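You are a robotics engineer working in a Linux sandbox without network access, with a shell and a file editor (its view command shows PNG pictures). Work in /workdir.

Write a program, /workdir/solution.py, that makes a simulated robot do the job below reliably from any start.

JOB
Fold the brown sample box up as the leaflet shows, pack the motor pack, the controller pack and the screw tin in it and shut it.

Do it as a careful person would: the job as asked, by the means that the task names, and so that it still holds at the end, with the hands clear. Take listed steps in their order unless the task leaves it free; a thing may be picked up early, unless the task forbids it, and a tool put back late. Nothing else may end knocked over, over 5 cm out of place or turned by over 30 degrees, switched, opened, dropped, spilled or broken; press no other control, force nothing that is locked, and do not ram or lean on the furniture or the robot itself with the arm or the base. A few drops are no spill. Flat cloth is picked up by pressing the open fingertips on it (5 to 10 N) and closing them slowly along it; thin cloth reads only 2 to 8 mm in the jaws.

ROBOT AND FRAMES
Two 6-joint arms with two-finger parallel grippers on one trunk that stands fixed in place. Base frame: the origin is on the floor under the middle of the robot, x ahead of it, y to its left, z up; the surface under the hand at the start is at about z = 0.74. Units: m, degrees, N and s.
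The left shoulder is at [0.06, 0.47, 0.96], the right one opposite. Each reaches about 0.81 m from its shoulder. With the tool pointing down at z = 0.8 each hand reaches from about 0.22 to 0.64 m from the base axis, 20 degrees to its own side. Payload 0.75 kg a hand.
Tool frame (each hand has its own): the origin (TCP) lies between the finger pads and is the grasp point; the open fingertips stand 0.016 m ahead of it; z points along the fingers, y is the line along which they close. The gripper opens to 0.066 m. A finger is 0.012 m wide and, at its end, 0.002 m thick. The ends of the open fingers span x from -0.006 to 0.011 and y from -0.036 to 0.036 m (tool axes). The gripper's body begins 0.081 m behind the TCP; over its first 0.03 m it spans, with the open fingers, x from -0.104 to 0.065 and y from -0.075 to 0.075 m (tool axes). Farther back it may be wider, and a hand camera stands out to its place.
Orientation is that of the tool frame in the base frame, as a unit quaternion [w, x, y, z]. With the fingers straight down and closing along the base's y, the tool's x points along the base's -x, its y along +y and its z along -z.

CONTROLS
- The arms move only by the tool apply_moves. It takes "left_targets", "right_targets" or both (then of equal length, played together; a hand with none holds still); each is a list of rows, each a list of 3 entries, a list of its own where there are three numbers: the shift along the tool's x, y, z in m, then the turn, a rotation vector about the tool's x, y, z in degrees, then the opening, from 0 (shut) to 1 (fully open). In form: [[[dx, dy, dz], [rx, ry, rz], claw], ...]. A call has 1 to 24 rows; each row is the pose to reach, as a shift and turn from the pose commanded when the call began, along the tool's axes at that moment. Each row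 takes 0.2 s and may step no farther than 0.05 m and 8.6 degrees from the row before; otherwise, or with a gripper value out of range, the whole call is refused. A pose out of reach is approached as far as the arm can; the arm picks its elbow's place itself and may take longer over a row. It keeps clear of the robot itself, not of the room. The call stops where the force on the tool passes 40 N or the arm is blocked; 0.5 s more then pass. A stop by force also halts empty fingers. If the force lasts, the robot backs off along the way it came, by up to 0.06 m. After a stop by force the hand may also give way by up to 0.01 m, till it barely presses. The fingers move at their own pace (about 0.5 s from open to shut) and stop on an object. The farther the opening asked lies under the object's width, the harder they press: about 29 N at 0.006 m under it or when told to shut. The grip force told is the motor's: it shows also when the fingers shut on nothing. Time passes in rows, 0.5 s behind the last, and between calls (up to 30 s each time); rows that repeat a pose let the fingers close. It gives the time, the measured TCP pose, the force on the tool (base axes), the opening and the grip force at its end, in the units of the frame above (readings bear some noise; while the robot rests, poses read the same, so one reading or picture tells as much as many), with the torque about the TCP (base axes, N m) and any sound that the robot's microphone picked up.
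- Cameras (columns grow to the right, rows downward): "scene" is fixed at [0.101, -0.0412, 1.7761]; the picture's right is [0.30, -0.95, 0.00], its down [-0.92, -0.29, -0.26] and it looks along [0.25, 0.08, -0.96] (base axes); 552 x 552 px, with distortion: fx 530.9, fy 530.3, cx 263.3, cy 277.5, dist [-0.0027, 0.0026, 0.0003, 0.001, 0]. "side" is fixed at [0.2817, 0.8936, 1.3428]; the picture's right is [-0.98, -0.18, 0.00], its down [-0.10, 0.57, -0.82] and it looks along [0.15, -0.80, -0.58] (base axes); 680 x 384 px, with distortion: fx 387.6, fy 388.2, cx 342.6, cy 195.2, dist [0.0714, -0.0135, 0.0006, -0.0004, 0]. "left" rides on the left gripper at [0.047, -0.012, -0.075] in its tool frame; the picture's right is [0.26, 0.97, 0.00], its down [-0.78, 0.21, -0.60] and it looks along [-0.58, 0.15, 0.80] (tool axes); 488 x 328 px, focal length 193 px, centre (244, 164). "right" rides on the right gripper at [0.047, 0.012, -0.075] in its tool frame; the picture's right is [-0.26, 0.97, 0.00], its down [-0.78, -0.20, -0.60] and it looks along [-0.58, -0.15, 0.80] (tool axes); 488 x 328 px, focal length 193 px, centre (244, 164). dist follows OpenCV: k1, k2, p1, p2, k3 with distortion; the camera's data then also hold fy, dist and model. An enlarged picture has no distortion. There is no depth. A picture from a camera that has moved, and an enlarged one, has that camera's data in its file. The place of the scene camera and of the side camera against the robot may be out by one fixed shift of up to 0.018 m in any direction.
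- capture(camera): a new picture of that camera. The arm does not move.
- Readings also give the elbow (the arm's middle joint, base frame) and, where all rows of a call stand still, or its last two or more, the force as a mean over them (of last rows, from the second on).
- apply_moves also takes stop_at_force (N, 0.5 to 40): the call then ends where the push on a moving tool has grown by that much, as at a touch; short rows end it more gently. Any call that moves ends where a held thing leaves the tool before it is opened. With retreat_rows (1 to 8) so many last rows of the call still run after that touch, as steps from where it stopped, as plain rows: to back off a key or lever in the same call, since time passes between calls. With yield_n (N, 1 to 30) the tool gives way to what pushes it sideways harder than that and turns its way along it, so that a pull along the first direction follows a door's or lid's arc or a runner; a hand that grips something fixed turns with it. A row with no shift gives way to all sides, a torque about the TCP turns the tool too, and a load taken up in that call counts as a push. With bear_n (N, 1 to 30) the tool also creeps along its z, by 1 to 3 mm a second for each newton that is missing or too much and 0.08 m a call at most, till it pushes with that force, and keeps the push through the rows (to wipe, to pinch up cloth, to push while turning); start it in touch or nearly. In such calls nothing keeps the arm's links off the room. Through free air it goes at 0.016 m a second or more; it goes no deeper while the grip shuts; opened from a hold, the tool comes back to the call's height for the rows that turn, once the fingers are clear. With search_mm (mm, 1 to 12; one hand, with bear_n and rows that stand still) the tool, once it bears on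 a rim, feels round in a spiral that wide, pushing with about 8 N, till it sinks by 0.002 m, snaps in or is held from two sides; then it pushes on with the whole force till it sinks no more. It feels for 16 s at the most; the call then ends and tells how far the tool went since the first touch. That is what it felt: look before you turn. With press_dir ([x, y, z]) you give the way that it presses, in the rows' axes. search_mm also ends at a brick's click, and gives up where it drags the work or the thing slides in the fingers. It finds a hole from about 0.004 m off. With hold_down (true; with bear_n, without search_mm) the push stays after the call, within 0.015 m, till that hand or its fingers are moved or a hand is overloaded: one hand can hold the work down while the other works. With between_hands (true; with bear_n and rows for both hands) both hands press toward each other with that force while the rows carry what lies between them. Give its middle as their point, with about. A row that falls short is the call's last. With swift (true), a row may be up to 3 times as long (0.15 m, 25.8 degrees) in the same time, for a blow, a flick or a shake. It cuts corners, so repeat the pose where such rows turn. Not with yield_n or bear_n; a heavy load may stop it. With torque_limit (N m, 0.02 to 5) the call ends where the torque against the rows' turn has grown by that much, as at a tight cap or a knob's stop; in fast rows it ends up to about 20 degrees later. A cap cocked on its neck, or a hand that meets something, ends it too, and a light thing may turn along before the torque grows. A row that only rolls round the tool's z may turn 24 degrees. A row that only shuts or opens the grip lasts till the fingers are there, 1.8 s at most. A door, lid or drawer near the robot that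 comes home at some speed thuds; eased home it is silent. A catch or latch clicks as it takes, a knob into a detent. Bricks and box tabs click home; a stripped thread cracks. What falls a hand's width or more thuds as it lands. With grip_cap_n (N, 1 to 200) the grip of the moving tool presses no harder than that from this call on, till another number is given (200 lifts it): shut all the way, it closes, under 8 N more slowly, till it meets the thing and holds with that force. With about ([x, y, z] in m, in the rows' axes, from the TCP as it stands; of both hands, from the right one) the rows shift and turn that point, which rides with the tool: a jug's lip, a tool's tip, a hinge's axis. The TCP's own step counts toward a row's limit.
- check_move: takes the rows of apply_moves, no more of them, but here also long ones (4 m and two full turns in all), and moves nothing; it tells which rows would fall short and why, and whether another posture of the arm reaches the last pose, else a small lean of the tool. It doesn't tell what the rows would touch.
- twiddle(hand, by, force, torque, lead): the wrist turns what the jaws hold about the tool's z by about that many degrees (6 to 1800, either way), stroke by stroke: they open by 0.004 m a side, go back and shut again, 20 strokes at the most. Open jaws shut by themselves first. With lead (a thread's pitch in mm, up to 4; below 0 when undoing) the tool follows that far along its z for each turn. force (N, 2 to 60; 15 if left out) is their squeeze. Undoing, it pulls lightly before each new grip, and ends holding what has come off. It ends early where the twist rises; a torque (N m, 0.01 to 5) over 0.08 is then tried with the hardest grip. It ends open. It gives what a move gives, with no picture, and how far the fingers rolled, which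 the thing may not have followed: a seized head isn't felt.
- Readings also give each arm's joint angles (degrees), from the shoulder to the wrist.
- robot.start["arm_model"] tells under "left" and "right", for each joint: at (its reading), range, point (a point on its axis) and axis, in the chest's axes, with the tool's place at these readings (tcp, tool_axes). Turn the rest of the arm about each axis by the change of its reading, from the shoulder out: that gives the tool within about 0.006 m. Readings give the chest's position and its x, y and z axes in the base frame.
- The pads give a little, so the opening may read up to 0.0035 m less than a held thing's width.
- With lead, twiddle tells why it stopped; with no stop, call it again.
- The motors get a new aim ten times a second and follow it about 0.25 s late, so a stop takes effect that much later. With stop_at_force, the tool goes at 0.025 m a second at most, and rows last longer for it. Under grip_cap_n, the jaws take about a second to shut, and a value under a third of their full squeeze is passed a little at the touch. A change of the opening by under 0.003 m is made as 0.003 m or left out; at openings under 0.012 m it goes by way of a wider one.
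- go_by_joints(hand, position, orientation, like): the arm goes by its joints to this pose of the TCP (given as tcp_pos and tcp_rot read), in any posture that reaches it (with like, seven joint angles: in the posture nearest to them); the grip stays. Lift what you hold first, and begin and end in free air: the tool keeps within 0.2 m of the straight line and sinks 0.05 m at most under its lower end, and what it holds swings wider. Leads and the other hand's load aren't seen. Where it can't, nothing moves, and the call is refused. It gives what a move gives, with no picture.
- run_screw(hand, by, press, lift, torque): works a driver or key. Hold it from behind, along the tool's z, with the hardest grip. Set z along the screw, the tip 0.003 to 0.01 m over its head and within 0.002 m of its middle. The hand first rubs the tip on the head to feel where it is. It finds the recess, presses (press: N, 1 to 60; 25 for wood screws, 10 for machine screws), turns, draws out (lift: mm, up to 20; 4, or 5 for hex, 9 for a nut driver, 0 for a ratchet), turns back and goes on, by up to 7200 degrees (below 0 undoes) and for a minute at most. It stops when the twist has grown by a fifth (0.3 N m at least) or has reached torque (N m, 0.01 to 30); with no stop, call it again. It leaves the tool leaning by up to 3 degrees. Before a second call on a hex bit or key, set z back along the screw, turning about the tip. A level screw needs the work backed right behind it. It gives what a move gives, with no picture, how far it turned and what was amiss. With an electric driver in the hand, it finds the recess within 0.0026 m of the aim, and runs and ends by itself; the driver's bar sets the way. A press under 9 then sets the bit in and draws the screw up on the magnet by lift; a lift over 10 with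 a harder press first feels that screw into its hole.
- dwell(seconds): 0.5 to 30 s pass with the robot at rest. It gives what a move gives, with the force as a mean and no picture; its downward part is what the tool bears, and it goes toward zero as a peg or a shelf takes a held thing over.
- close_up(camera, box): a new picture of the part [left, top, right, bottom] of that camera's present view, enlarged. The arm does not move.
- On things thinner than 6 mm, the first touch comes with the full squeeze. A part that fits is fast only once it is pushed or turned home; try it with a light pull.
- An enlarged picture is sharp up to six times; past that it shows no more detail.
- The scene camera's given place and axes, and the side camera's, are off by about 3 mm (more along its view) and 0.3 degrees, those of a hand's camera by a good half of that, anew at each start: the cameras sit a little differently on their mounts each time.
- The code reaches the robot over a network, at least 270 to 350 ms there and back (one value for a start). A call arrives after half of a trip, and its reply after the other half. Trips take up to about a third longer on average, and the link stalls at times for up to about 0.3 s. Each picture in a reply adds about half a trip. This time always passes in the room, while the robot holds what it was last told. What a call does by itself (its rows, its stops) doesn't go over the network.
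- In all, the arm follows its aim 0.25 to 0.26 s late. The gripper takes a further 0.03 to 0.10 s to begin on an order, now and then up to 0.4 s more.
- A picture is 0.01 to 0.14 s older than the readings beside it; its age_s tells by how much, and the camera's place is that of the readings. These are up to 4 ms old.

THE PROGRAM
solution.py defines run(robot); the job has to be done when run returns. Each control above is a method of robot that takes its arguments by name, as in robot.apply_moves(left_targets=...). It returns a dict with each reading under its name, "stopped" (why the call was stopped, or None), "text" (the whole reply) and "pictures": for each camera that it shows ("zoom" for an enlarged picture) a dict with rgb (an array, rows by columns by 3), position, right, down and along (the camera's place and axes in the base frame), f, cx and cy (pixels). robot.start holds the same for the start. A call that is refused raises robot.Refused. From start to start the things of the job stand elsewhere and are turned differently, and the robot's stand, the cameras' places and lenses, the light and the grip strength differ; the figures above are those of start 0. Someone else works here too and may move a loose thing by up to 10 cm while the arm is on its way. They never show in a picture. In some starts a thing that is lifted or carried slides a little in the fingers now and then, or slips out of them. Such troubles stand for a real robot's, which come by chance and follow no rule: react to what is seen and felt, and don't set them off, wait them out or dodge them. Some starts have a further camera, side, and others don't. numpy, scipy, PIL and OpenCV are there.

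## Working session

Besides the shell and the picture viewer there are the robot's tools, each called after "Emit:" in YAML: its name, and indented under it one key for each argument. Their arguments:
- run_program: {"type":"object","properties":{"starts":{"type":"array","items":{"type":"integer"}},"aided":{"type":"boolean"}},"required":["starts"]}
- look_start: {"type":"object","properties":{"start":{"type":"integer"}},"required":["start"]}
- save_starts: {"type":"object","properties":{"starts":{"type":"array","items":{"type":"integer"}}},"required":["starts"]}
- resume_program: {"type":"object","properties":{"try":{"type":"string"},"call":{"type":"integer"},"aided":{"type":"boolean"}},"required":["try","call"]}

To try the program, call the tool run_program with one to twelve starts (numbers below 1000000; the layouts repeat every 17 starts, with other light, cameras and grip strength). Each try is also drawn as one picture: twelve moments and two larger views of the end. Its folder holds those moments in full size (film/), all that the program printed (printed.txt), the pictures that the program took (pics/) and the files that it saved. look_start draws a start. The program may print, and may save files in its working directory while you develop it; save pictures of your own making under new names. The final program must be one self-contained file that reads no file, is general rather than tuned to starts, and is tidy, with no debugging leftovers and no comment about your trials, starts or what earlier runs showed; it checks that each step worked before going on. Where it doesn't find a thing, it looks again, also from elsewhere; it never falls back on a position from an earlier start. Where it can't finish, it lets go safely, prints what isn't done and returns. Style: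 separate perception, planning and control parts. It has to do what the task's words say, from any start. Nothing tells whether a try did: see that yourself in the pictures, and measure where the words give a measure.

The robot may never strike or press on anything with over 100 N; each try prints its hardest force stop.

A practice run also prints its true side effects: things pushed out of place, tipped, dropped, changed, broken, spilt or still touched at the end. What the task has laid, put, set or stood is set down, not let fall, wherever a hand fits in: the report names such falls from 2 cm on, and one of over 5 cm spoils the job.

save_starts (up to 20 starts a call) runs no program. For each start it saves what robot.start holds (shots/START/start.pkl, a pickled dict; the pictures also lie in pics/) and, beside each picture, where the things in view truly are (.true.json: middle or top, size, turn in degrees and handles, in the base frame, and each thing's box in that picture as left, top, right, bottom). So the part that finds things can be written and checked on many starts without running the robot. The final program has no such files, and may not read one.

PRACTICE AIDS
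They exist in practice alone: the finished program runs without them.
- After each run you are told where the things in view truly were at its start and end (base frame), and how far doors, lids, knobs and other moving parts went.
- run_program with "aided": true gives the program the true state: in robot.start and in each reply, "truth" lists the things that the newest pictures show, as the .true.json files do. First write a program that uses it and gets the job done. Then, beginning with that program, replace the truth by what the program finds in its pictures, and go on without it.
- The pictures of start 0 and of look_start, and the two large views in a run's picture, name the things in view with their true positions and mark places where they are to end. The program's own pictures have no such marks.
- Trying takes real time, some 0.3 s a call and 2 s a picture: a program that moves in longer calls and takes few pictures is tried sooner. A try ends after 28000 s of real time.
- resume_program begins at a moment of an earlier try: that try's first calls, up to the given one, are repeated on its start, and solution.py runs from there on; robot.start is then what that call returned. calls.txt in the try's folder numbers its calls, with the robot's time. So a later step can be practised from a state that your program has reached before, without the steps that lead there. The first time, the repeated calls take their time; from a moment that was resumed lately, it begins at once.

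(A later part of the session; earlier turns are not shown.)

View /workdir/v/scenes0.png

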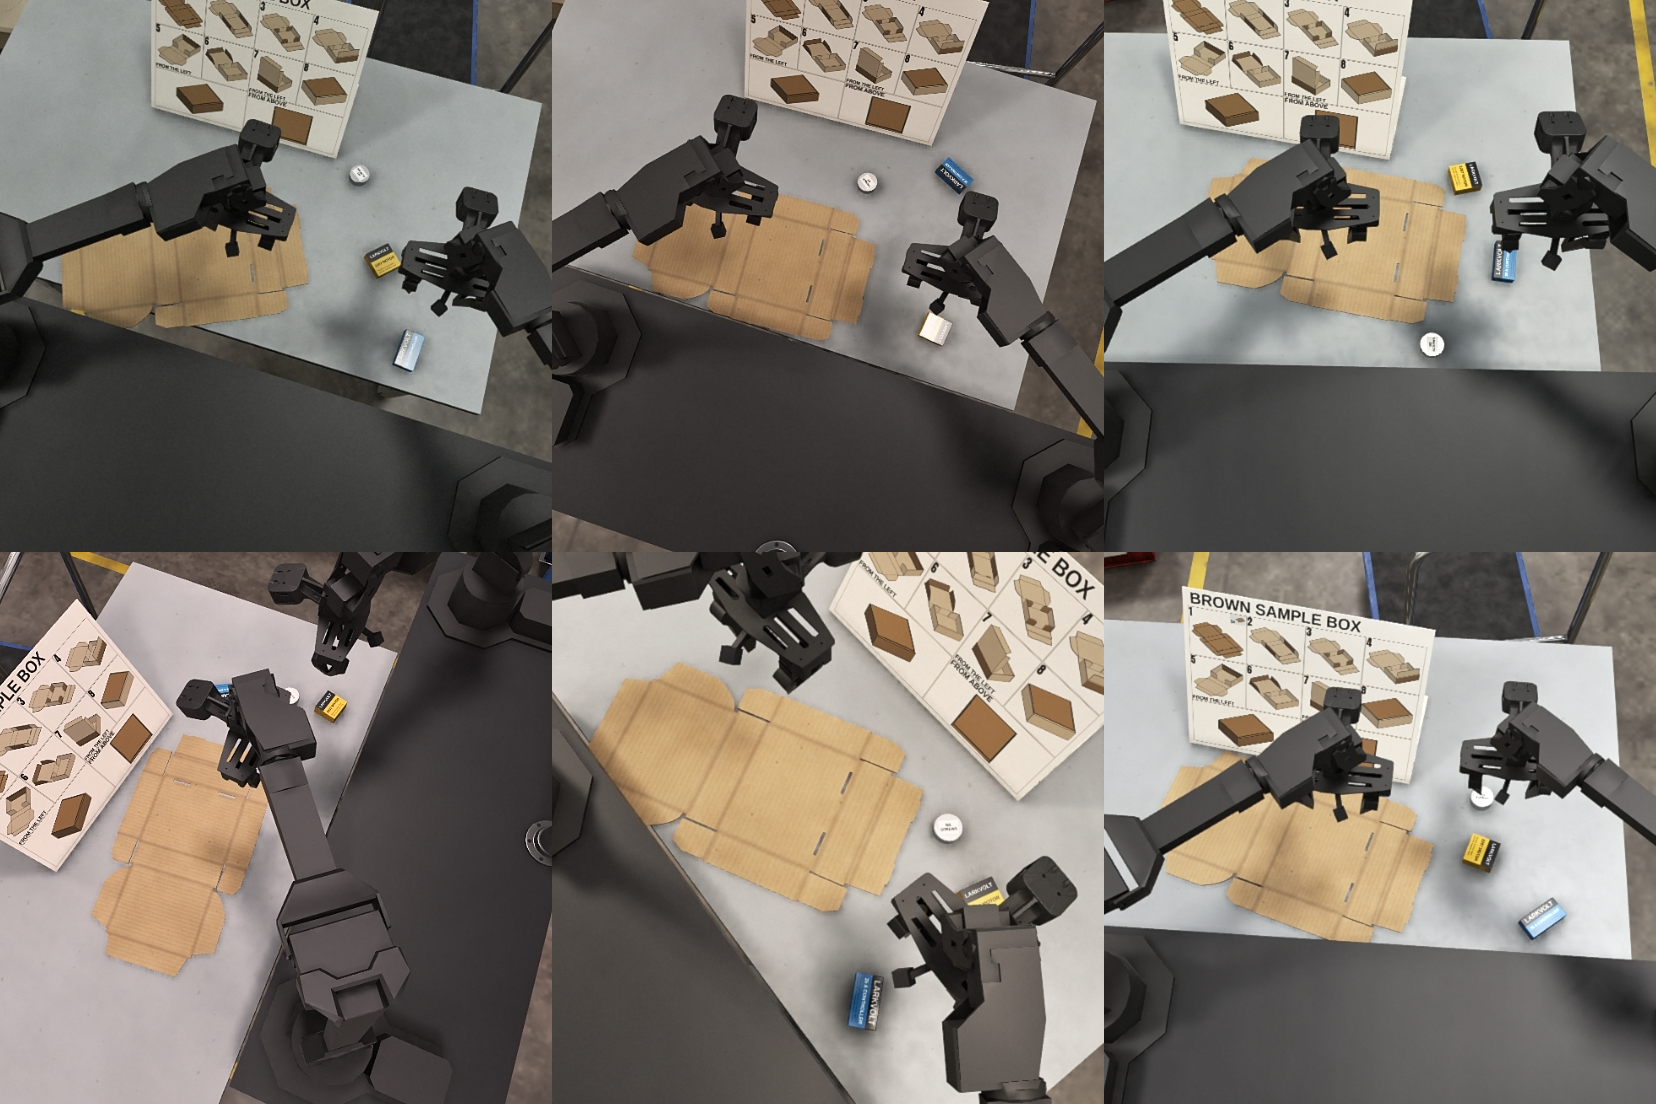

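View /workdir/v/scenes6.png

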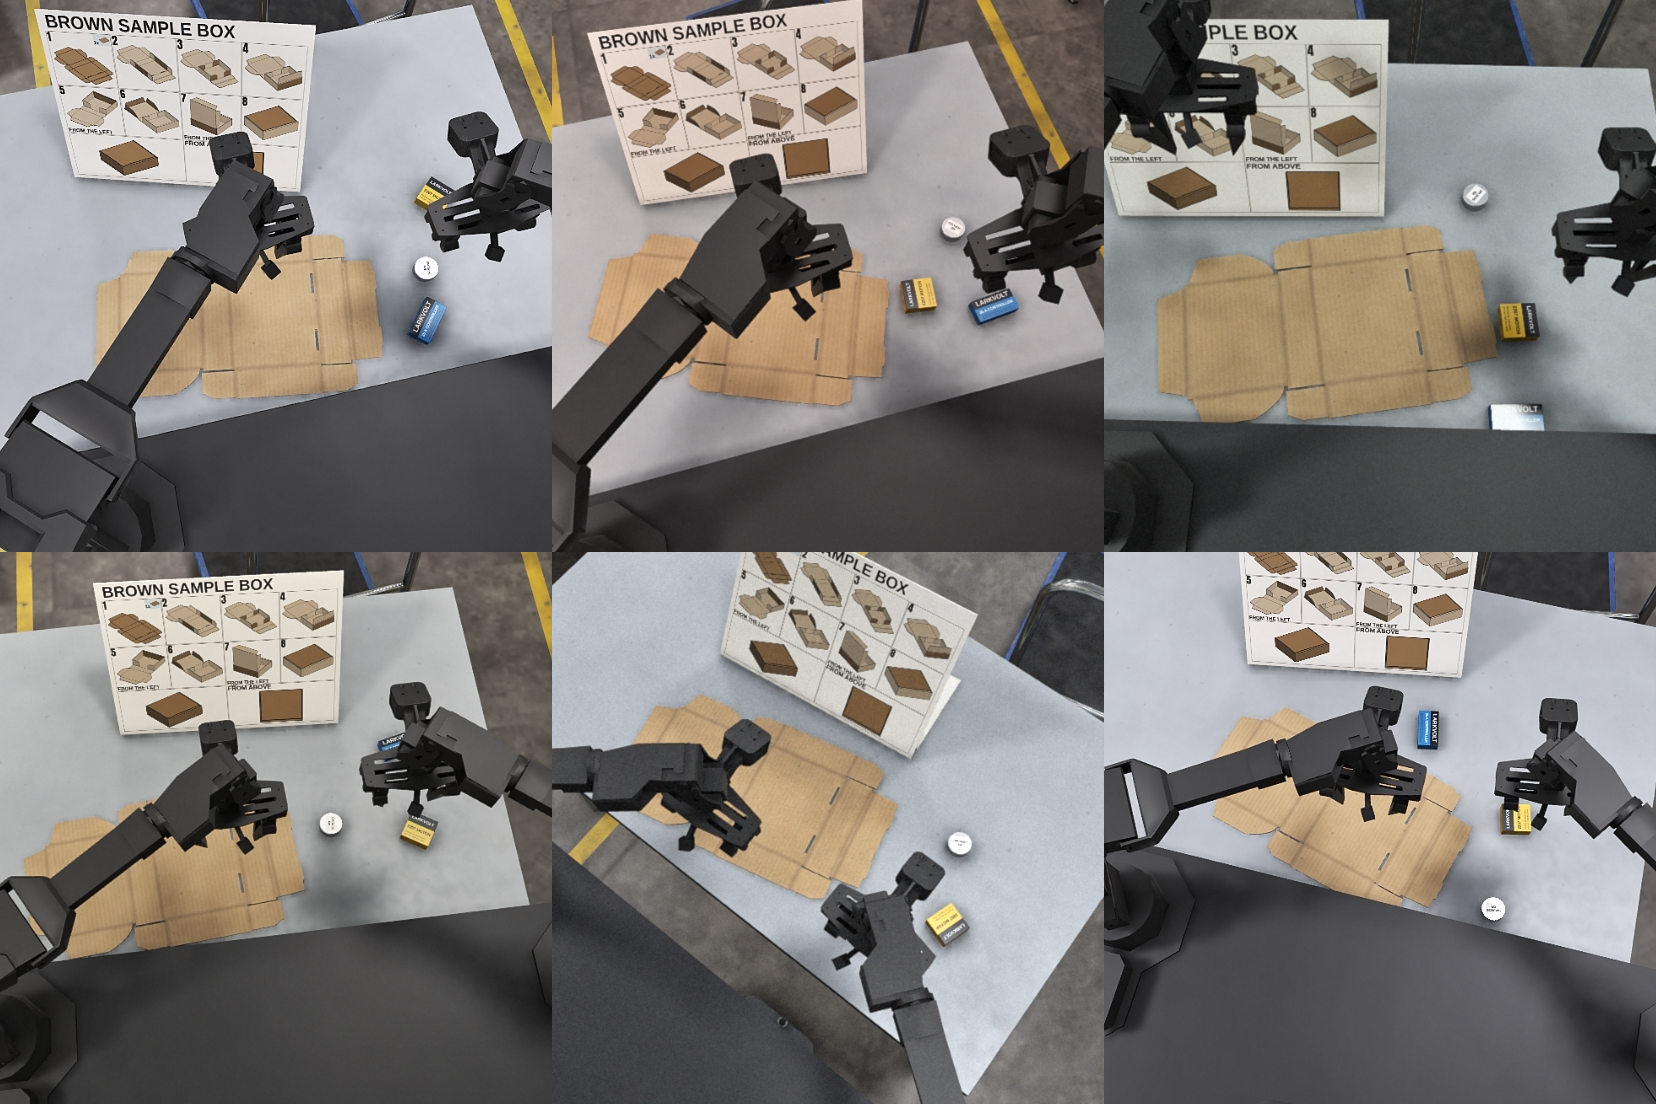

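View /workdir/v/scenes12.png

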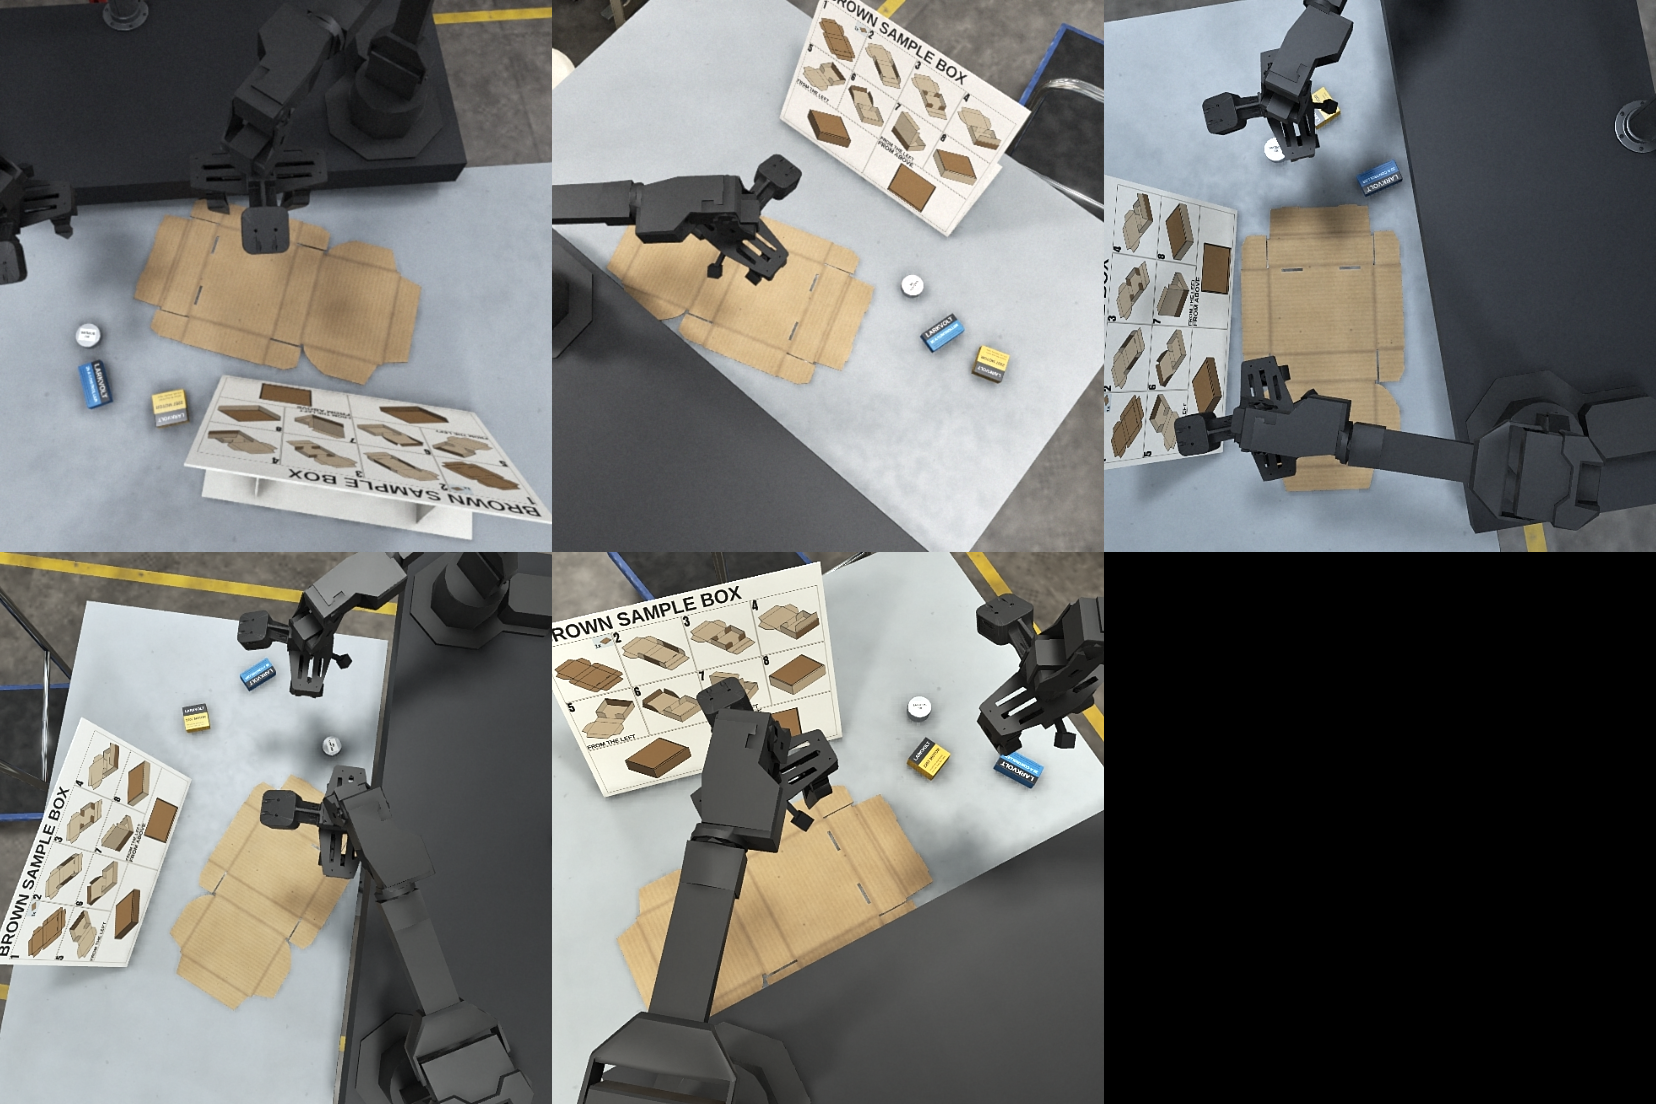

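```bash
cd /workdir; cat > tools_truth.py <<'E'
import json,glob,pickle,numpy as np
def truth(i):
    T={}
    for f in glob.glob(f'shots/{i}/pics/*.true.json'):
        for t in json.load(open(f))['things']: T[t['name']]=t
    return T
if __name__=='__main__':
    for i in range(17):
        T=truth(i); s=pickle.load(open(f'shots/{i}/start.pkl','rb'))
        b=T['brown sample box']
        print(i,b['centre'],b['size'],b['yaw'],'|',*[ (n[:5],T[n]['centre'][:2],T[n]['size'],T[n]['yaw']) if n in T else None for n in('motor pack','controller pack','screw tin')], 'side' in s['pictures'], s['pictures']['scene']['position'], round(s['pictures']['scene']['f']), s['arm_model']['left']['point'][1], s['chest position'])
    T=truth(4)
    for i in (4,2):
      T=truth(i)
      b=T['brown sample box']; c=np.array(b['centre']); y=np.radians(b['yaw'])
      R=np.array([[np.cos(y),-np.sin(y),0],[np.sin(y),np.cos(y),0],[0,0,1]])
      for n,t in T.items():
        if 'pivot' in t:
            print(n[17:],np.round((np.array(t['centre'])-c)@R,4),'piv',np.round((np.array(t['pivot'])-c)@R,4),'ax',np.round(np.array(t['axis'])@R,2),'h',[np.round((np.array(h)-c)@R,4) for h in t.get('handles',[])],t['shut_open'])
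        else: print(t)
E
python3 tools_truth.py
```

```text
0 [0.382, 0.159, 0.741] [0.183, 0.153, 0.003] 25.0 | ('motor', [0.466, -0.169], [0.052, 0.052, 0.022], -46.0) ('contr', [0.306, -0.26], [0.072, 0.038, 0.02], -6.0) ('screw', [0.634, -0.077], [0.042, 0.042, 0.02], 50.0) True [ 0.101  -0.0412  1.7761] 531 [0.06, 0.47, 0.0] [0.0, -0.0001, 0.9601]
1 [0.325, 0.171, 0.741] [0.183, 0.153, 0.003] 3.0 | ('motor', [0.288, -0.169], [0.052, 0.052, 0.022], 172.0) ('contr', [0.613, -0.116], [0.072, 0.038, 0.02], 64.0) ('screw', [0.54, 0.054], [0.042, 0.042, 0.02], -127.0) True [0.1929 0.052  1.7871] 499 [0.06, 0.47, 0.0] [-0.0001, -0.0, 0.9599]
2 [0.424, 0.049, 0.741] [0.183, 0.153, 0.003] -10.0 | ('motor', [0.551, -0.141], [0.052, 0.052, 0.022], -167.0) ('contr', [0.385, -0.208], [0.072, 0.038, 0.02], -7.0) ('screw', [0.229, -0.073], [0.042, 0.042, 0.02], -1.0) True [0.041  0.0353 1.7652] 583 [0.06, 0.47, 0.0] [0.0001, -0.0001, 0.96]
3 [0.449, 0.189, 0.741] [0.183, 0.153, 0.003] 6.0 | ('motor', [0.276, -0.166], [0.052, 0.052, 0.022], -103.0) ('contr', [0.523, -0.097], [0.072, 0.038, 0.02], 30.0) ('screw', [0.368, -0.153], [0.042, 0.042, 0.02], -34.0) True [0.1974 0.4299 1.7196] 485 [0.06, 0.47, 0.0] [0.0001, -0.0001, 0.9598]
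4 [0.37, 0.271, 0.741] [0.183, 0.153, 0.003] 29.0 | ('motor', [0.489, -0.022], [0.052, 0.052, 0.022], -13.0) ('contr', [0.274, -0.028], [0.072, 0.038, 0.02], -138.0) ('screw', [0.519, 0.089], [0.042, 0.042, 0.02], -34.0) True [0.226  0.0112 1.7294] 686 [0.06, 0.47, 0.0] [0.0002, -0.0, 0.96]
5 [0.353, 0.166, 0.741] [0.183, 0.153, 0.003] -17.0 | ('motor', [0.37, -0.113], [0.052, 0.052, 0.022], 161.0) ('contr', [0.258, -0.218], [0.072, 0.038, 0.02], -52.0) ('screw', [0.476, -0.113], [0.042, 0.042, 0.02], -93.0) True [-0.0998  0.054   2.0299] 768 [0.06, 0.47, 0.0] [-0.0002, -0.0001, 0.9601]
6 [0.338, 0.165, 0.741] [0.183, 0.153, 0.003] -9.0 | ('motor', [0.486, -0.167], [0.052, 0.052, 0.022], -137.0) ('contr', [0.268, -0.088], [0.072, 0.038, 0.02], -41.0) ('screw', [0.357, -0.111], [0.042, 0.042, 0.02], -11.0) True [0.1409 0.2166 1.7235] 571 [0.06, 0.47, 0.0] [-0.0, 0.0001, 0.9599]
7 [0.392, 0.152, 0.741] [0.183, 0.153, 0.003] -21.0 | ('motor', [0.365, -0.085], [0.052, 0.052, 0.022], -7.0) ('contr', [0.314, -0.202], [0.072, 0.038, 0.02], -84.0) ('screw', [0.468, -0.184], [0.042, 0.042, 0.02], 43.0) True [0.0776 0.1667 1.6843] 580 [0.06, 0.47, 0.0] [-0.0, -0.0001, 0.96]
8 [0.352, 0.165, 0.741] [0.183, 0.153, 0.003] 9.0 | ('motor', [0.347, -0.057], [0.052, 0.052, 0.022], -176.0) ('contr', [0.206, -0.045], [0.072, 0.038, 0.02], -88.0) ('screw', [0.555, -0.002], [0.042, 0.042, 0.02], -38.0) True [0.0424 0.1534 1.6613] 644 [0.06, 0.47, 0.0] [0.0, -0.0, 0.96]
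9 [0.343, 0.16, 0.741] [0.183, 0.153, 0.003] 4.0 | ('motor', [0.355, -0.247], [0.052, 0.052, 0.022], -122.0) ('contr', [0.528, -0.241], [0.072, 0.038, 0.02], -77.0) ('screw', [0.385, -0.089], [0.042, 0.042, 0.02], -9.0) True [-0.0722  0.0917  2.0794] 768 [0.06, 0.47, 0.0] [-0.0001, -0.0001, 0.9602]
10 [0.49, 0.165, 0.741] [0.183, 0.153, 0.003] 12.0 | ('motor', [0.483, -0.186], [0.052, 0.052, 0.022], 162.0) ('contr', [0.409, -0.09], [0.072, 0.038, 0.02], -135.0) ('screw', [0.613, -0.121], [0.042, 0.042, 0.02], 119.0) True [ 0.1454 -0.1824  2.0363] 768 [0.06, 0.47, 0.0] [0.0, 0.0, 0.9601]
11 [0.338, 0.142, 0.741] [0.183, 0.153, 0.003] -15.0 | ('motor', [0.405, -0.126], [0.052, 0.052, 0.022], 13.0) ('contr', [0.542, 0.067], [0.072, 0.038, 0.02], -169.0) ('screw', [0.23, -0.119], [0.042, 0.042, 0.02], -78.0) True [-0.0956  0.0161  2.0848] 768 [0.06, 0.47, 0.0] [-0.0, 0.0001, 0.9601]
12 [0.333, 0.198, 0.741] [0.183, 0.153, 0.003] -20.0 | ('motor', [0.552, 0.064], [0.052, 0.052, 0.022], -83.0) ('contr', [0.503, -0.061], [0.072, 0.038, 0.02], 15.0) ('screw', [0.42, -0.074], [0.042, 0.042, 0.02], -99.0) True [0.6685 0.1968 1.6806] 548 [0.06, 0.47, 0.0] [-0.0001, -0.0001, 0.9599]
13 [0.352, 0.188, 0.741] [0.183, 0.153, 0.003] 18.0 | ('motor', [0.505, -0.209], [0.052, 0.052, 0.022], 108.0) ('contr', [0.497, -0.108], [0.072, 0.038, 0.02], -16.0) ('screw', [0.532, -0.011], [0.042, 0.042, 0.02], 3.0) True [ 0.1392 -0.0998  1.9886] 677 [0.06, 0.47, 0.0] [0.0001, 0.0, 0.9599]
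14 [0.365, 0.207, 0.741] [0.183, 0.153, 0.003] -7.0 | ('motor', [0.312, -0.144], [0.052, 0.052, 0.022], -65.0) ('contr', [0.229, -0.003], [0.072, 0.038, 0.02], 15.0) ('screw', [0.4, -0.082], [0.042, 0.042, 0.02], -4.0) True [0.289  0.284  2.0853] 768 [0.06, 0.47, 0.0] [-0.0, -0.0001, 0.96]
15 [0.349, 0.119, 0.741] [0.183, 0.153, 0.003] -23.0 | ('motor', [0.581, -0.173], [0.052, 0.052, 0.022], -161.0) ('contr', [0.461, -0.292], [0.072, 0.038, 0.02], 41.0) ('screw', [0.278, -0.151], [0.042, 0.042, 0.02], 115.0) True [0.3748 0.1787 1.7862] 481 [0.06, 0.47, 0.0] [-0.0001, -0.0001, 0.96]
16 [0.294, 0.227, 0.741] [0.183, 0.153, 0.003] 1.0 | ('motor', [0.399, -0.054], [0.052, 0.052, 0.022], -66.0) ('contr', [0.314, -0.182], [0.072, 0.038, 0.02], 31.0) ('screw', [0.489, -0.088], [0.042, 0.042, 0.02], 66.0) True [0.1032 0.3193 1.7359] 616 [0.06, 0.47, 0.0] [-0.0003, -0.0001, 0.9602]
{'name': 'brown sample box', 'centre': [0.37, 0.271, 0.741], 'size': [0.183, 0.153, 0.003], 'yaw': 29.0, 'tilt': 0, 'foot_top_z': [0.74, 0.743], 'box': [178, 0, 283, 98]}
{'name': 'motor pack', 'centre': [0.489, -0.022, 0.751], 'size': [0.052, 0.052, 0.022], 'yaw': -13.0, 'tilt': 0, 'foot_top_z': [0.74, 0.762], 'box': [38, 26, 81, 73]}
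{'name': 'brown sample box inside', 'top': [0.369, 0.273, 0.743], 'size': [0.156, 0.116], 'yaw': 29.0}
{'name': 'controller pack', 'centre': [0.274, -0.028, 0.75], 'size': [0.072, 0.038, 0.02], 'yaw': -138.0, 'tilt': 0, 'foot_top_z': [0.74, 0.76]}
{'name': 'screw tin', 'centre': [0.519, 0.089, 0.75], 'size': [0.042, 0.042, 0.02], 'yaw': -34.0, 'tilt': 0, 'foot_top_z': [0.74, 0.76], 'box': [110, 75, 137, 99]}
left front ear [-0.1163 -0.1025  0.    ] piv [-0.1168 -0.0725  0.    ] ax [-1.    0.01  0.  ] h [array([-0.1069, -0.1248,  0.    ])] [90.0, 0.0]
inner wall [-0.0008 -0.1562  0.    ] piv [-0.0003 -0.1325  0.    ] ax [-1.    0.01  0.  ] h [array([-0.0006, -0.1723,  0.    ])] [90.0, 0.0]
right side [ 0.1164 -0.0005  0.    ] piv [ 0.0913 -0.0003  0.    ] ax [-0.01 -1.    0.  ] h [] [90.0, 0.0]
back wall [0.0003 0.1016 0.    ] piv [0.0001 0.0765 0.    ] ax [ 1.   -0.01  0.  ] h [] [90.0, 0.0]
right back ear [0.1162 0.1003 0.    ] piv [0.1173 0.0733 0.    ] ax [ 1.   -0.01  0.  ] h [array([0.1122, 0.1219, 0.    ])] [90.0, 0.0]
wall top [-0.0006 -0.1289  0.    ] piv [ 0.     -0.1258  0.    ] ax [-1.    0.01  0.  ] h [] [90.0, 0.0]
front wall [-0.0003 -0.1016  0.    ] piv [-0.0001 -0.0765  0.    ] ax [-1.    0.01  0.  ] h [] [90.0, 0.0]
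right front ear [ 0.1156 -0.1029  0.    ] piv [ 0.1168 -0.0739  0.    ] ax [-1.    0.01  0.  ] h [array([ 0.111 , -0.1256,  0.    ])] [90.0, 0.0]
left side [-0.1164  0.0005  0.    ] piv [-0.0913  0.0003  0.    ] ax [0.01 1.   0.  ] h [] [90.0, 0.0]
lid [0.0008 0.1974 0.    ] piv [0.0009 0.1253 0.    ] ax [ 1.   -0.01  0.  ] h [] [90.0, 0.0]
left back ear [-0.1152  0.1016  0.    ] piv [-0.1168  0.0739  0.    ] ax [ 1.   -0.01  0.  ] h [array([-0.1058,  0.1227,  0.    ])] [90.0, 0.0]
{'name': 'brown sample box', 'centre': [0.424, 0.049, 0.741], 'size': [0.183, 0.153, 0.003], 'yaw': -10.0, 'tilt': 0, 'foot_top_z': [0.74, 0.743], 'box': [153, 23, 264, 156]}
{'name': 'motor pack', 'centre': [0.551, -0.141, 0.751], 'size': [0.052, 0.052, 0.022], 'yaw': -167.0, 'tilt': 0, 'foot_top_z': [0.74, 0.762]}
{'name': 'brown sample box inside', 'top': [0.424, 0.05, 0.743], 'size': [0.156, 0.116], 'yaw': -10.0}
{'name': 'controller pack', 'centre': [0.385, -0.208, 0.75], 'size': [0.072, 0.038, 0.02], 'yaw': -7.0, 'tilt': 0, 'foot_top_z': [0.74, 0.76], 'box': [0, 0, 48, 65]}
{'name': 'screw tin', 'centre': [0.229, -0.073, 0.75], 'size': [0.042, 0.042, 0.02], 'yaw': -1.0, 'tilt': 0, 'foot_top_z': [0.74, 0.76]}
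left side [-0.1156 -0.0011  0.    ] piv [-0.0912 -0.0009  0.    ] ax [-0.  1.  0.] h [] [90.0, 0.0]
left back ear [-0.1162  0.1003  0.    ] piv [-0.1172  0.0717  0.    ] ax [1. 0. 0.] h [array([-0.1067,  0.1213,  0.    ])] [90.0, 0.0]
back wall [-0.0006  0.1014  0.    ] piv [-0.0002  0.0761  0.    ] ax [1. 0. 0.] h [] [90.0, 0.0]
left front ear [-0.1148 -0.1035  0.    ] piv [-0.1159 -0.0742  0.    ] ax [-1. -0.  0.] h [array([-0.1057, -0.1263,  0.    ])] [90.0, 0.0]
left lid wing [-0.1063  0.1996  0.    ] piv [-0.0885  0.1966  0.    ] ax [-0.  1.  0.] h [array([-0.1215,  0.2111,  0.    ])] [90.0, 0.0]
front wall [ 0.0006 -0.1014  0.    ] piv [ 0.0004 -0.0771  0.    ] ax [-1. -0.  0.] h [] [90.0, 0.0]
lid [-0.0012  0.1968  0.    ] piv [-0.0009  0.1258  0.    ] ax [1. 0. 0.] h [] [90.0, 0.0]
wall top [ 0.0006 -0.1299  0.    ] piv [ 0.0009 -0.1258  0.    ] ax [-1. -0.  0.] h [] [90.0, 0.0]
right side [0.1167 0.0003 0.    ] piv [ 0.0914 -0.0001  0.    ] ax [ 0. -1.  0.] h [] [90.0, 0.0]
inner wall [ 0.0013 -0.1572  0.    ] piv [ 0.0011 -0.1328  0.    ] ax [-1. -0.  0.] h [array([ 0.001 , -0.1725,  0.    ])] [90.0, 0.0]
right back ear [0.1151 0.1015 0.    ] piv [0.116  0.0733 0.    ] ax [1. 0. 0.] h [array([0.1115, 0.1222, 0.    ])] [90.0, 0.0]
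```

```bash
cd /workdir; cat > solution.py <<'E'
import os, sys, time
import numpy as np
def run(robot):
    print(os.getcwd(), os.listdir('.'), sys.version, os.path.exists('/workdir/tools_truth.py'))
    print([m for m in dir(robot) if not m.startswith('_')])
    r = robot.close_up(camera='scene', box=[95,40,225,170]); print(r['text'], {k:v for k,v in r['pictures']['zoom'].items() if k!='rgb'}, r['pictures']['zoom']['rgb'].shape)
    robot.close_up(camera='scene', box=[215,35,345,165])
    for b in ([100,45,165,110],[160,45,225,110],[215,42,280,107],[278,38,343,103],[105,85,170,150],[163,85,228,150],[220,82,285,147],[276,80,341,145]):
        robot.close_up(camera='scene', box=b)
    rows=[[[0.0,0.03*i,-0.012*i],[0,0,0],1] for i in range(1,11)]
    r=robot.apply_moves(left_targets=rows)
    print(r['text'], list(r['pictures']), list(r))
    r=robot.capture(camera='scene')
    print(r.get('truth'))
E
```

```text
(no output)
```

Emit:
run_program:
  starts: [9]
  aided: true

```text
start 9: the program ran to its end; ended at 9 s after 12 calls; force stops 0; side effects: none; picture: runs/002_start9/film.png
truly, at the start (base frame, m): brown sample box middle [0.343, 0.16, 0.741], turned 4.0 degrees; motor pack middle [0.355, -0.247, 0.751], turned -122.0 degrees; brown sample box inside top [0.343, 0.162, 0.743], turned 4.0 degrees; controller pack middle [0.528, -0.241, 0.75], turned -77.0 degrees; screw tin middle [0.385, -0.089, 0.75], turned -9.0 degrees; brown sample box left front ear middle [0.235, 0.049, 0.741], turned to -0.0 degrees (shut 90.0, open 0.0); brown sample box left side middle [0.227, 0.151, 0.741], turned to 0.0 degrees (shut 90.0, open 0.0); brown sample box front wall middle [0.35, 0.059, 0.741], turned to -0.0 degrees (shut 90.0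, open 0.0); brown sample box wall top middle [0.352, 0.031, 0.741], turned to -0.0 degrees (shut 90.0, open 0.0); brown sample box inner wall middle [0.354, 0.004, 0.741], turned to -0.0 degrees (shut 90.0, open 0.0); brown sample box left back ear middle [0.22, 0.252, 0.741], turned to 0.0 degrees (shut 90.0, open 0.0); brown sample box back wall middle [0.335, 0.261, 0.741], turned to -0.0 degrees (shut 90.0, open 0.0); brown sample box right front ear middle [0.466, 0.066, 0.741], turned to -0.0 degrees (shut 90.0, open 0.0); brown sample box right side middle [0.459, 0.168, 0.741], turned to 0.0 degrees (shut 90.0, open 0.0); brown sample box right back ear middle [0.451, 0.269, 0.741], turned to 0.0 degrees (shut 90.0, open 0.0); brown sample box left lid wing middle [0.222, 0.352, 0.741], turned to 0.0 degrees (shut 90.0, open 0.0)
truly, at the end (base frame, m): brown sample box middle [0.343, 0.16, 0.741], turned 4.0 degrees; motor pack middle [0.355, -0.247, 0.751], turned -122.0 degrees; brown sample box inside top [0.343, 0.162, 0.743], turned 4.0 degrees; controller pack middle [0.528, -0.241, 0.75], turned -77.0 degrees; screw tin middle [0.385, -0.089, 0.75], turned -9.0 degrees; brown sample box inner wall middle [0.354, 0.004, 0.741], turned to -0.0 degrees (shut 90.0, open 0.0); brown sample box wall top middle [0.352, 0.031, 0.741], turned to -0.0 degrees (shut 90.0, open 0.0); brown sample box left front ear middle [0.235, 0.049, 0.741], turned to -0.0 degrees (shut 90.0, open 0.0); brown sample box front wall middle [0.35, 0.059, 0.741], turned to -0.0 degrees (shut 90.0, open 0.0); brown sample box right front ear middle [0.466, 0.066, 0.741], turned to -0.0 degrees (shut 90.0, open 0.0); brown sample box lid middle [0.328, 0.357, 0.741], turned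 to 0.0 degrees (shut 90.0, open 0.0); brown sample box left lid wing middle [0.222, 0.352, 0.741], turned to 0.0 degrees (shut 90.0, open 0.0); brown sample box lid flap middle [0.321, 0.448, 0.741], turned to 0.0 degrees (shut 90.0, open 0.0)
truly, parts that move: brown sample box left front ear turns from 90 (shut) to 0 (open) degrees: -0 at the start, -0 to -0 on the way, -0 at the end; brown sample box left side turns from 90 (shut) to 0 (open) degrees: 0 at the start, 0 to 0 on the way, 0 at the end; brown sample box front wall turns from 90 (shut) to 0 (open) degrees: -0 at the start, -0 to -0 on the way, -0 at the end; brown sample box wall top turns from 90 (shut) to 0 (open) degrees: -0 at the start, -0 to -0 on the way, -0 at the end; brown sample box inner wall turns from 90 (shut) to 0 (open) degrees: -0 at the start, -0 to -0 on the way, -0 at the end; brown sample box left back ear turns from 90 (shut) to 0 (open) degrees: 0 at the start, 0 to 0 on the way, 0 at the end; brown sample box back wall turns from 90 (shut) to 0 (open) degrees: -0 at the start, -0 to -0 on the way, -0 at the end; brown sample box right front ear turns from 90 (shut) to 0 (open) degrees: -0 at the start, -0 to -0 on the way, -0 at the end
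gles', 'right_elbow', "left joints allow a turn about the tool's z of", 'chest position', 'chest axes', 'truth', 'pictures']
[{'name': 'brown sample box', 'centre': [0.343, 0.16, 0.741], 'size': [0.183, 0.153, 0.003], 'yaw': 4.0, 'tilt': 0, 'foot_top_z': [0.74, 0.743]}, {'name': 'motor pack', 'centre': [0.355, -0.247, 0.751], 'size': [0.052, 0.052, 0.022], 'yaw': -122.0, 'tilt': 0, 'foot_top_z': [0.74, 0.762]}, {'name': 'brown sample box inside', 'top': [0.343, 0.162, 0.743], 'size': [0.156, 0.116], 'yaw': 4.0}, {'name': 'controller pack', 'centre': [0.528, -0.241, 0.75], 'size': [0.072, 0.038, 0.02], 'yaw': -77.0, 'tilt': 0, 'foot_top_z': [0.74, 0.76]}, {'name': 'screw tin', 'centre': [0.385, -0.089, 0.75], 'size': [0.042, 0.042, 0.02], 'yaw': -9.0, 'tilt': 0, 'foot_top_z': [0.74, 0.76]}, {'name': 'brown sample box inner wall', 'centre': [0.354, 0.004, 0.741], 'handles': [[0.356, -0.012, 0.741]], 'moves': 'turns', 'axis': [-1.0, -0.07, 0.0], 'pivot': [0.353, 0.028, 0.741], 'now': -0.0, 'shut_open': [90.0, 0.0]}, {'name': 'brown sample box wall top', 'centre': [0.352, 0.031, 0.741], 'moves': 'turns', 'axis': [-1.0, -0.07, 0.0], 'pivot': [0.352, 0.035, 0.741], 'now': -0.0, 'shut_open': [90.0, 0.0]}, {'name': 'brown sample box left front ear', 'centre': [0.235, 0.049, 0.741], 'handles': [[0.246, 0.027, 0.741]], 'moves': 'turns', 'axis': [-1.0, -0.07, 0.0], 'pivot': [0.232, 0.078, 0.741], 'now': -0.0, 'shut_open': [90.0, 0.0]}, {'name': 'brown sample box front wall', 'centre': [0.35, 0.059, 0.741], 'moves': 'turns', 'axis': [-1.0, -0.07, 0.0], 'pivot': [0.348, 0.083, 0.741], 'now': -0.0, 'shut_open': [90.0, 0.0]}, {'name': 'brown sample box right front ear', 'centre': [0.466, 0.066, 0.741], 'handles': [[0.464, 0.043, 0.741]], 'moves': 'turns', 'axis': [-1.0, -0.07, 0.0], 'pivot':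 [0.465, 0.096, 0.741], 'now': -0.0, 'shut_open': [90.0, 0.0]}, {'name': 'brown sample box lid', 'centre': [0.328, 0.357, 0.741], 'moves': 'turns', 'axis': [1.0, 0.07, 0.0], 'pivot': [0.333, 0.285, 0.741], 'now': 0.0, 'shut_open': [90.0, 0.0]}, {'name': 'brown sample box left lid wing', 'centre': [0.222, 0.352, 0.741], 'handles': [[0.207, 0.362, 0.741]], 'moves': 'turns', 'axis': [-0.07, 1.0, 0.0], 'pivot': [0.241, 0.35, 0.741], 'now': 0.0, 'shut_open': [90.0, 0.0]}, {'name': 'brown sample box lid flap', 'centre': [0.321, 0.448, 0.741], 'handles': [[0.32, 0.461, 0.741]], 'moves': 'turns', 'axis': [1.0, 0.07, 0.0], 'pivot': [0.323, 0.428, 0.741], 'now': 0.0, 'shut_open': [90.0, 0.0]}]
```

```bash
cd /workdir; ls runs/002_start9 runs/002_start9/pics; head -c 3500 runs/002_start9/printed.txt; cat runs/002_start9/calls.txt
python3 -c "
from PIL import Image
import glob
fs=sorted(glob.glob('runs/002_start9/pics/*zoom.png'))
print([Image.open(f).size for f in fs])
W=Image.new('RGB',(480*4,480*2))
for j,f in enumerate(fs[2:10]):
    W.paste(Image.open(f).resize((480,480),Image.LANCZOS),((j%4)*480,(j//4)*480))
W.save('v/leaf.png')
"
```

```text
runs/002_start9:
calls.txt
film
film.png
pics
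printed.txt
solution.py

runs/002_start9/pics:
000_left.json
000_left.png
000_right.json
000_right.png
000_scene.json
000_scene.png
000_side.json
000_side.png
001_zoom.json
001_zoom.png
002_zoom.json
002_zoom.png
003_zoom.json
003_zoom.png
004_zoom.json
004_zoom.png
005_zoom.json
005_zoom.png
006_zoom.json
006_zoom.png
007_zoom.json
007_zoom.png
008_zoom.json
008_zoom.png
009_zoom.json
009_zoom.png
010_zoom.json
010_zoom.png
013_scene.json
013_scene.png
/workdir/runs/002_start9 ['.link', 'solution.py', 'printed.txt', 'pics'] 3.13.15 (main, Aug  5 2026, 12:25:43) [GCC 15.3.0] True
['Refused', 'start']
4.23 times; it has an f, cx and cy of its own {'position': array([-0.0722,  0.0917,  2.0794]), 'right': array([-0.1231, -0.9924,  0.    ]), 'down': array([-0.9342,  0.1158, -0.3375]), 'along': array([ 0.3349, -0.0415, -0.9413]), 'f': 3249.0, 'cx': 713.9, 'cy': 1007.7, 'age_s': 0.095} (552, 552, 3)
clock: 8.3
left_tcp_pos: [0.2778, 0.385, 1.1789]
left_tcp_rot: [-0.012, 0.001, 1.0, 0.004]
left_wrist_force: [0.7, -0.3, -2.7]
left_wrist_torque: [-0.07, -0.05, 0.04]
left_opening: 0.066
left_grasp_force: 0.0
left_joint angles: [21.3, -18.4, 0.0, 85.8, 0.1, 114.1, 21.2]
left_elbow: [0.0251, 0.484, 1.2632]
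right_tcp_pos: [0.3114, -0.167, 1.0596]
right_tcp_rot: [-0.008, -0.003, 1.0, -0.009]
right_wrist_force: [-1.6, -0.8, -1.5]
right_wrist_torque: [0.04, -0.06, -0.03]
right_opening: 0.066
right_grasp_force: 0.1
right_joint angles: [50.3, 7.6, 0.0, 80.5, 0.1, 93.2, 49.9]
right_elbow: [0.1229, -0.3938, 1.2491]
left joints allow a turn about the tool's z of: [190.0, -150.0]
chest position: [-0.0001, -0.0001, 0.9602]
chest axes: [[1.0, 0.0, 0.0], [0.0, 1.0, 0.0], [0.0, 0.0, 1.0]] [] ['stopped', 'text', 'clock', 'left_tcp_pos', 'left_tcp_rot', 'left_wrist_force', 'left_wrist_torque', 'left_opening', 'left_grasp_force', 'left_joint angles', 'left_elbow', 'right_tcp_pos', 'right_tcp_rot', 'right_wrist_force', 'right_wrist_torque', 'right_opening', 'right_grasp_force', 'right_joint angles', 'right_elbow', "left joints allow a turn about the tool's z of", 'chest position', 'chest axes', 'truth', 'pictures']
[{'name': 'brown sample box', 'centre': [0.343, 0.16, 0.741], 'size': [0.183, 0.153, 0.003], 'yaw': 4.0, 'tilt': 0, 'foot_top_z': [0.74, 0.743]}, {'name': 'motor pack', 'centre': [0.355, -0.247, 0.751], 'size': [0.052, 0.052, 0.022], 'yaw': -122.0, 'tilt': 0, 'foot_top_z': [0.74, 0.762]}, {'name': 'brown sample box inside', 'top': [0.343, 0.162, 0.743], 'size': [0.156, 0.116], 'yaw': 4.0}, {'name': 'controller pack', 'centre': [0.528, -0.241, 0.75], 'size': [0.072, 0.038, 0.02], 'yaw': -77.0, 'tilt': 0, 'foot_top_z': [0.74, 0.76]}, {'name': 'screw tin', 'centre': [0.385, -0.089, 0.75], 'size': [0.042, 0.042, 0.02], 'yaw': -9.0, 'tilt': 0, 'foot_top_z': [0.74, 0.76]}, {'name': 'brown sample box inner wall', 'centre': [0.354, 0.004, 0.741], 'handles': [[0.356, -0.012, 0.741]], 'moves': 'turns', 'axis': [-1.0, -0.07, 0.0], 'pivot': [0.353, 0.028, 0.741], 'now': -0.0, 'shut_open': [90.0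, 0.0]}, {'name': 'brown sample box wall top', 'centre': [0.352, 0.031, 0.741], 'moves': 'turns', 'axis': [-1.0, -0.07, 0.0], 'pivot': [0.352, 0.035, 0.741], 'now': -0.0, 'shut_open': [90.0, 0.0]}, {'name': 'brown sample box left front ear', 'centre': [0.235, 0.049, 0.741], 'handles': [[0.246, 0.027, 0.741]], 'moves': 'turns', 'axis': [-1.0, -0.07, 0.0], 'pivot': [0.232, 0.078, 0.741], 'now': -0.0, 'shut_open': [90.0, 0.0]}, {'name': 'brown sample box front wall', 'centre': [0.35, 0.059, 0.741], 'moves': 'turns', 'axis': [-1.0, -0.07, 0.0], 'pivot': [0.348, 0.083, 0.741], 'now': -0.0, 'shut_open': [90.0, 0.0]}, {'name': 'brown sample box right front ear', 'centre': [0.466, 0.066, 0.741], 'handles': [[0.464, 0.043, 0.741]], 'moves': 'turns', 'axis': [-1.0, -0.07, 0.0], 'pivot': [0.465, 0.096, 0.741], 'now': -0.0, 'shut_open': [90.0, 0.0]}, {'name': 'brown sample box lid', 'centre': [0.328, 0.357, 0.741], 'moves': 'turns', 'axis1 0.2 s close_up
2 0.8 s close_up
3 1.3 s close_up
4 1.9 s close_up
5 2.5 s close_up
6 3.0 s close_up
7 3.5 s close_up
8 4.0 s close_up
9 4.6 s close_up
10 5.2 s close_up
11 8.3 s apply_moves
12 8.7 s capture
[(552, 552), (552, 552), (552, 552), (552, 552), (552, 552), (552, 552), (552, 552), (552, 552), (552, 552), (552, 552)]
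```

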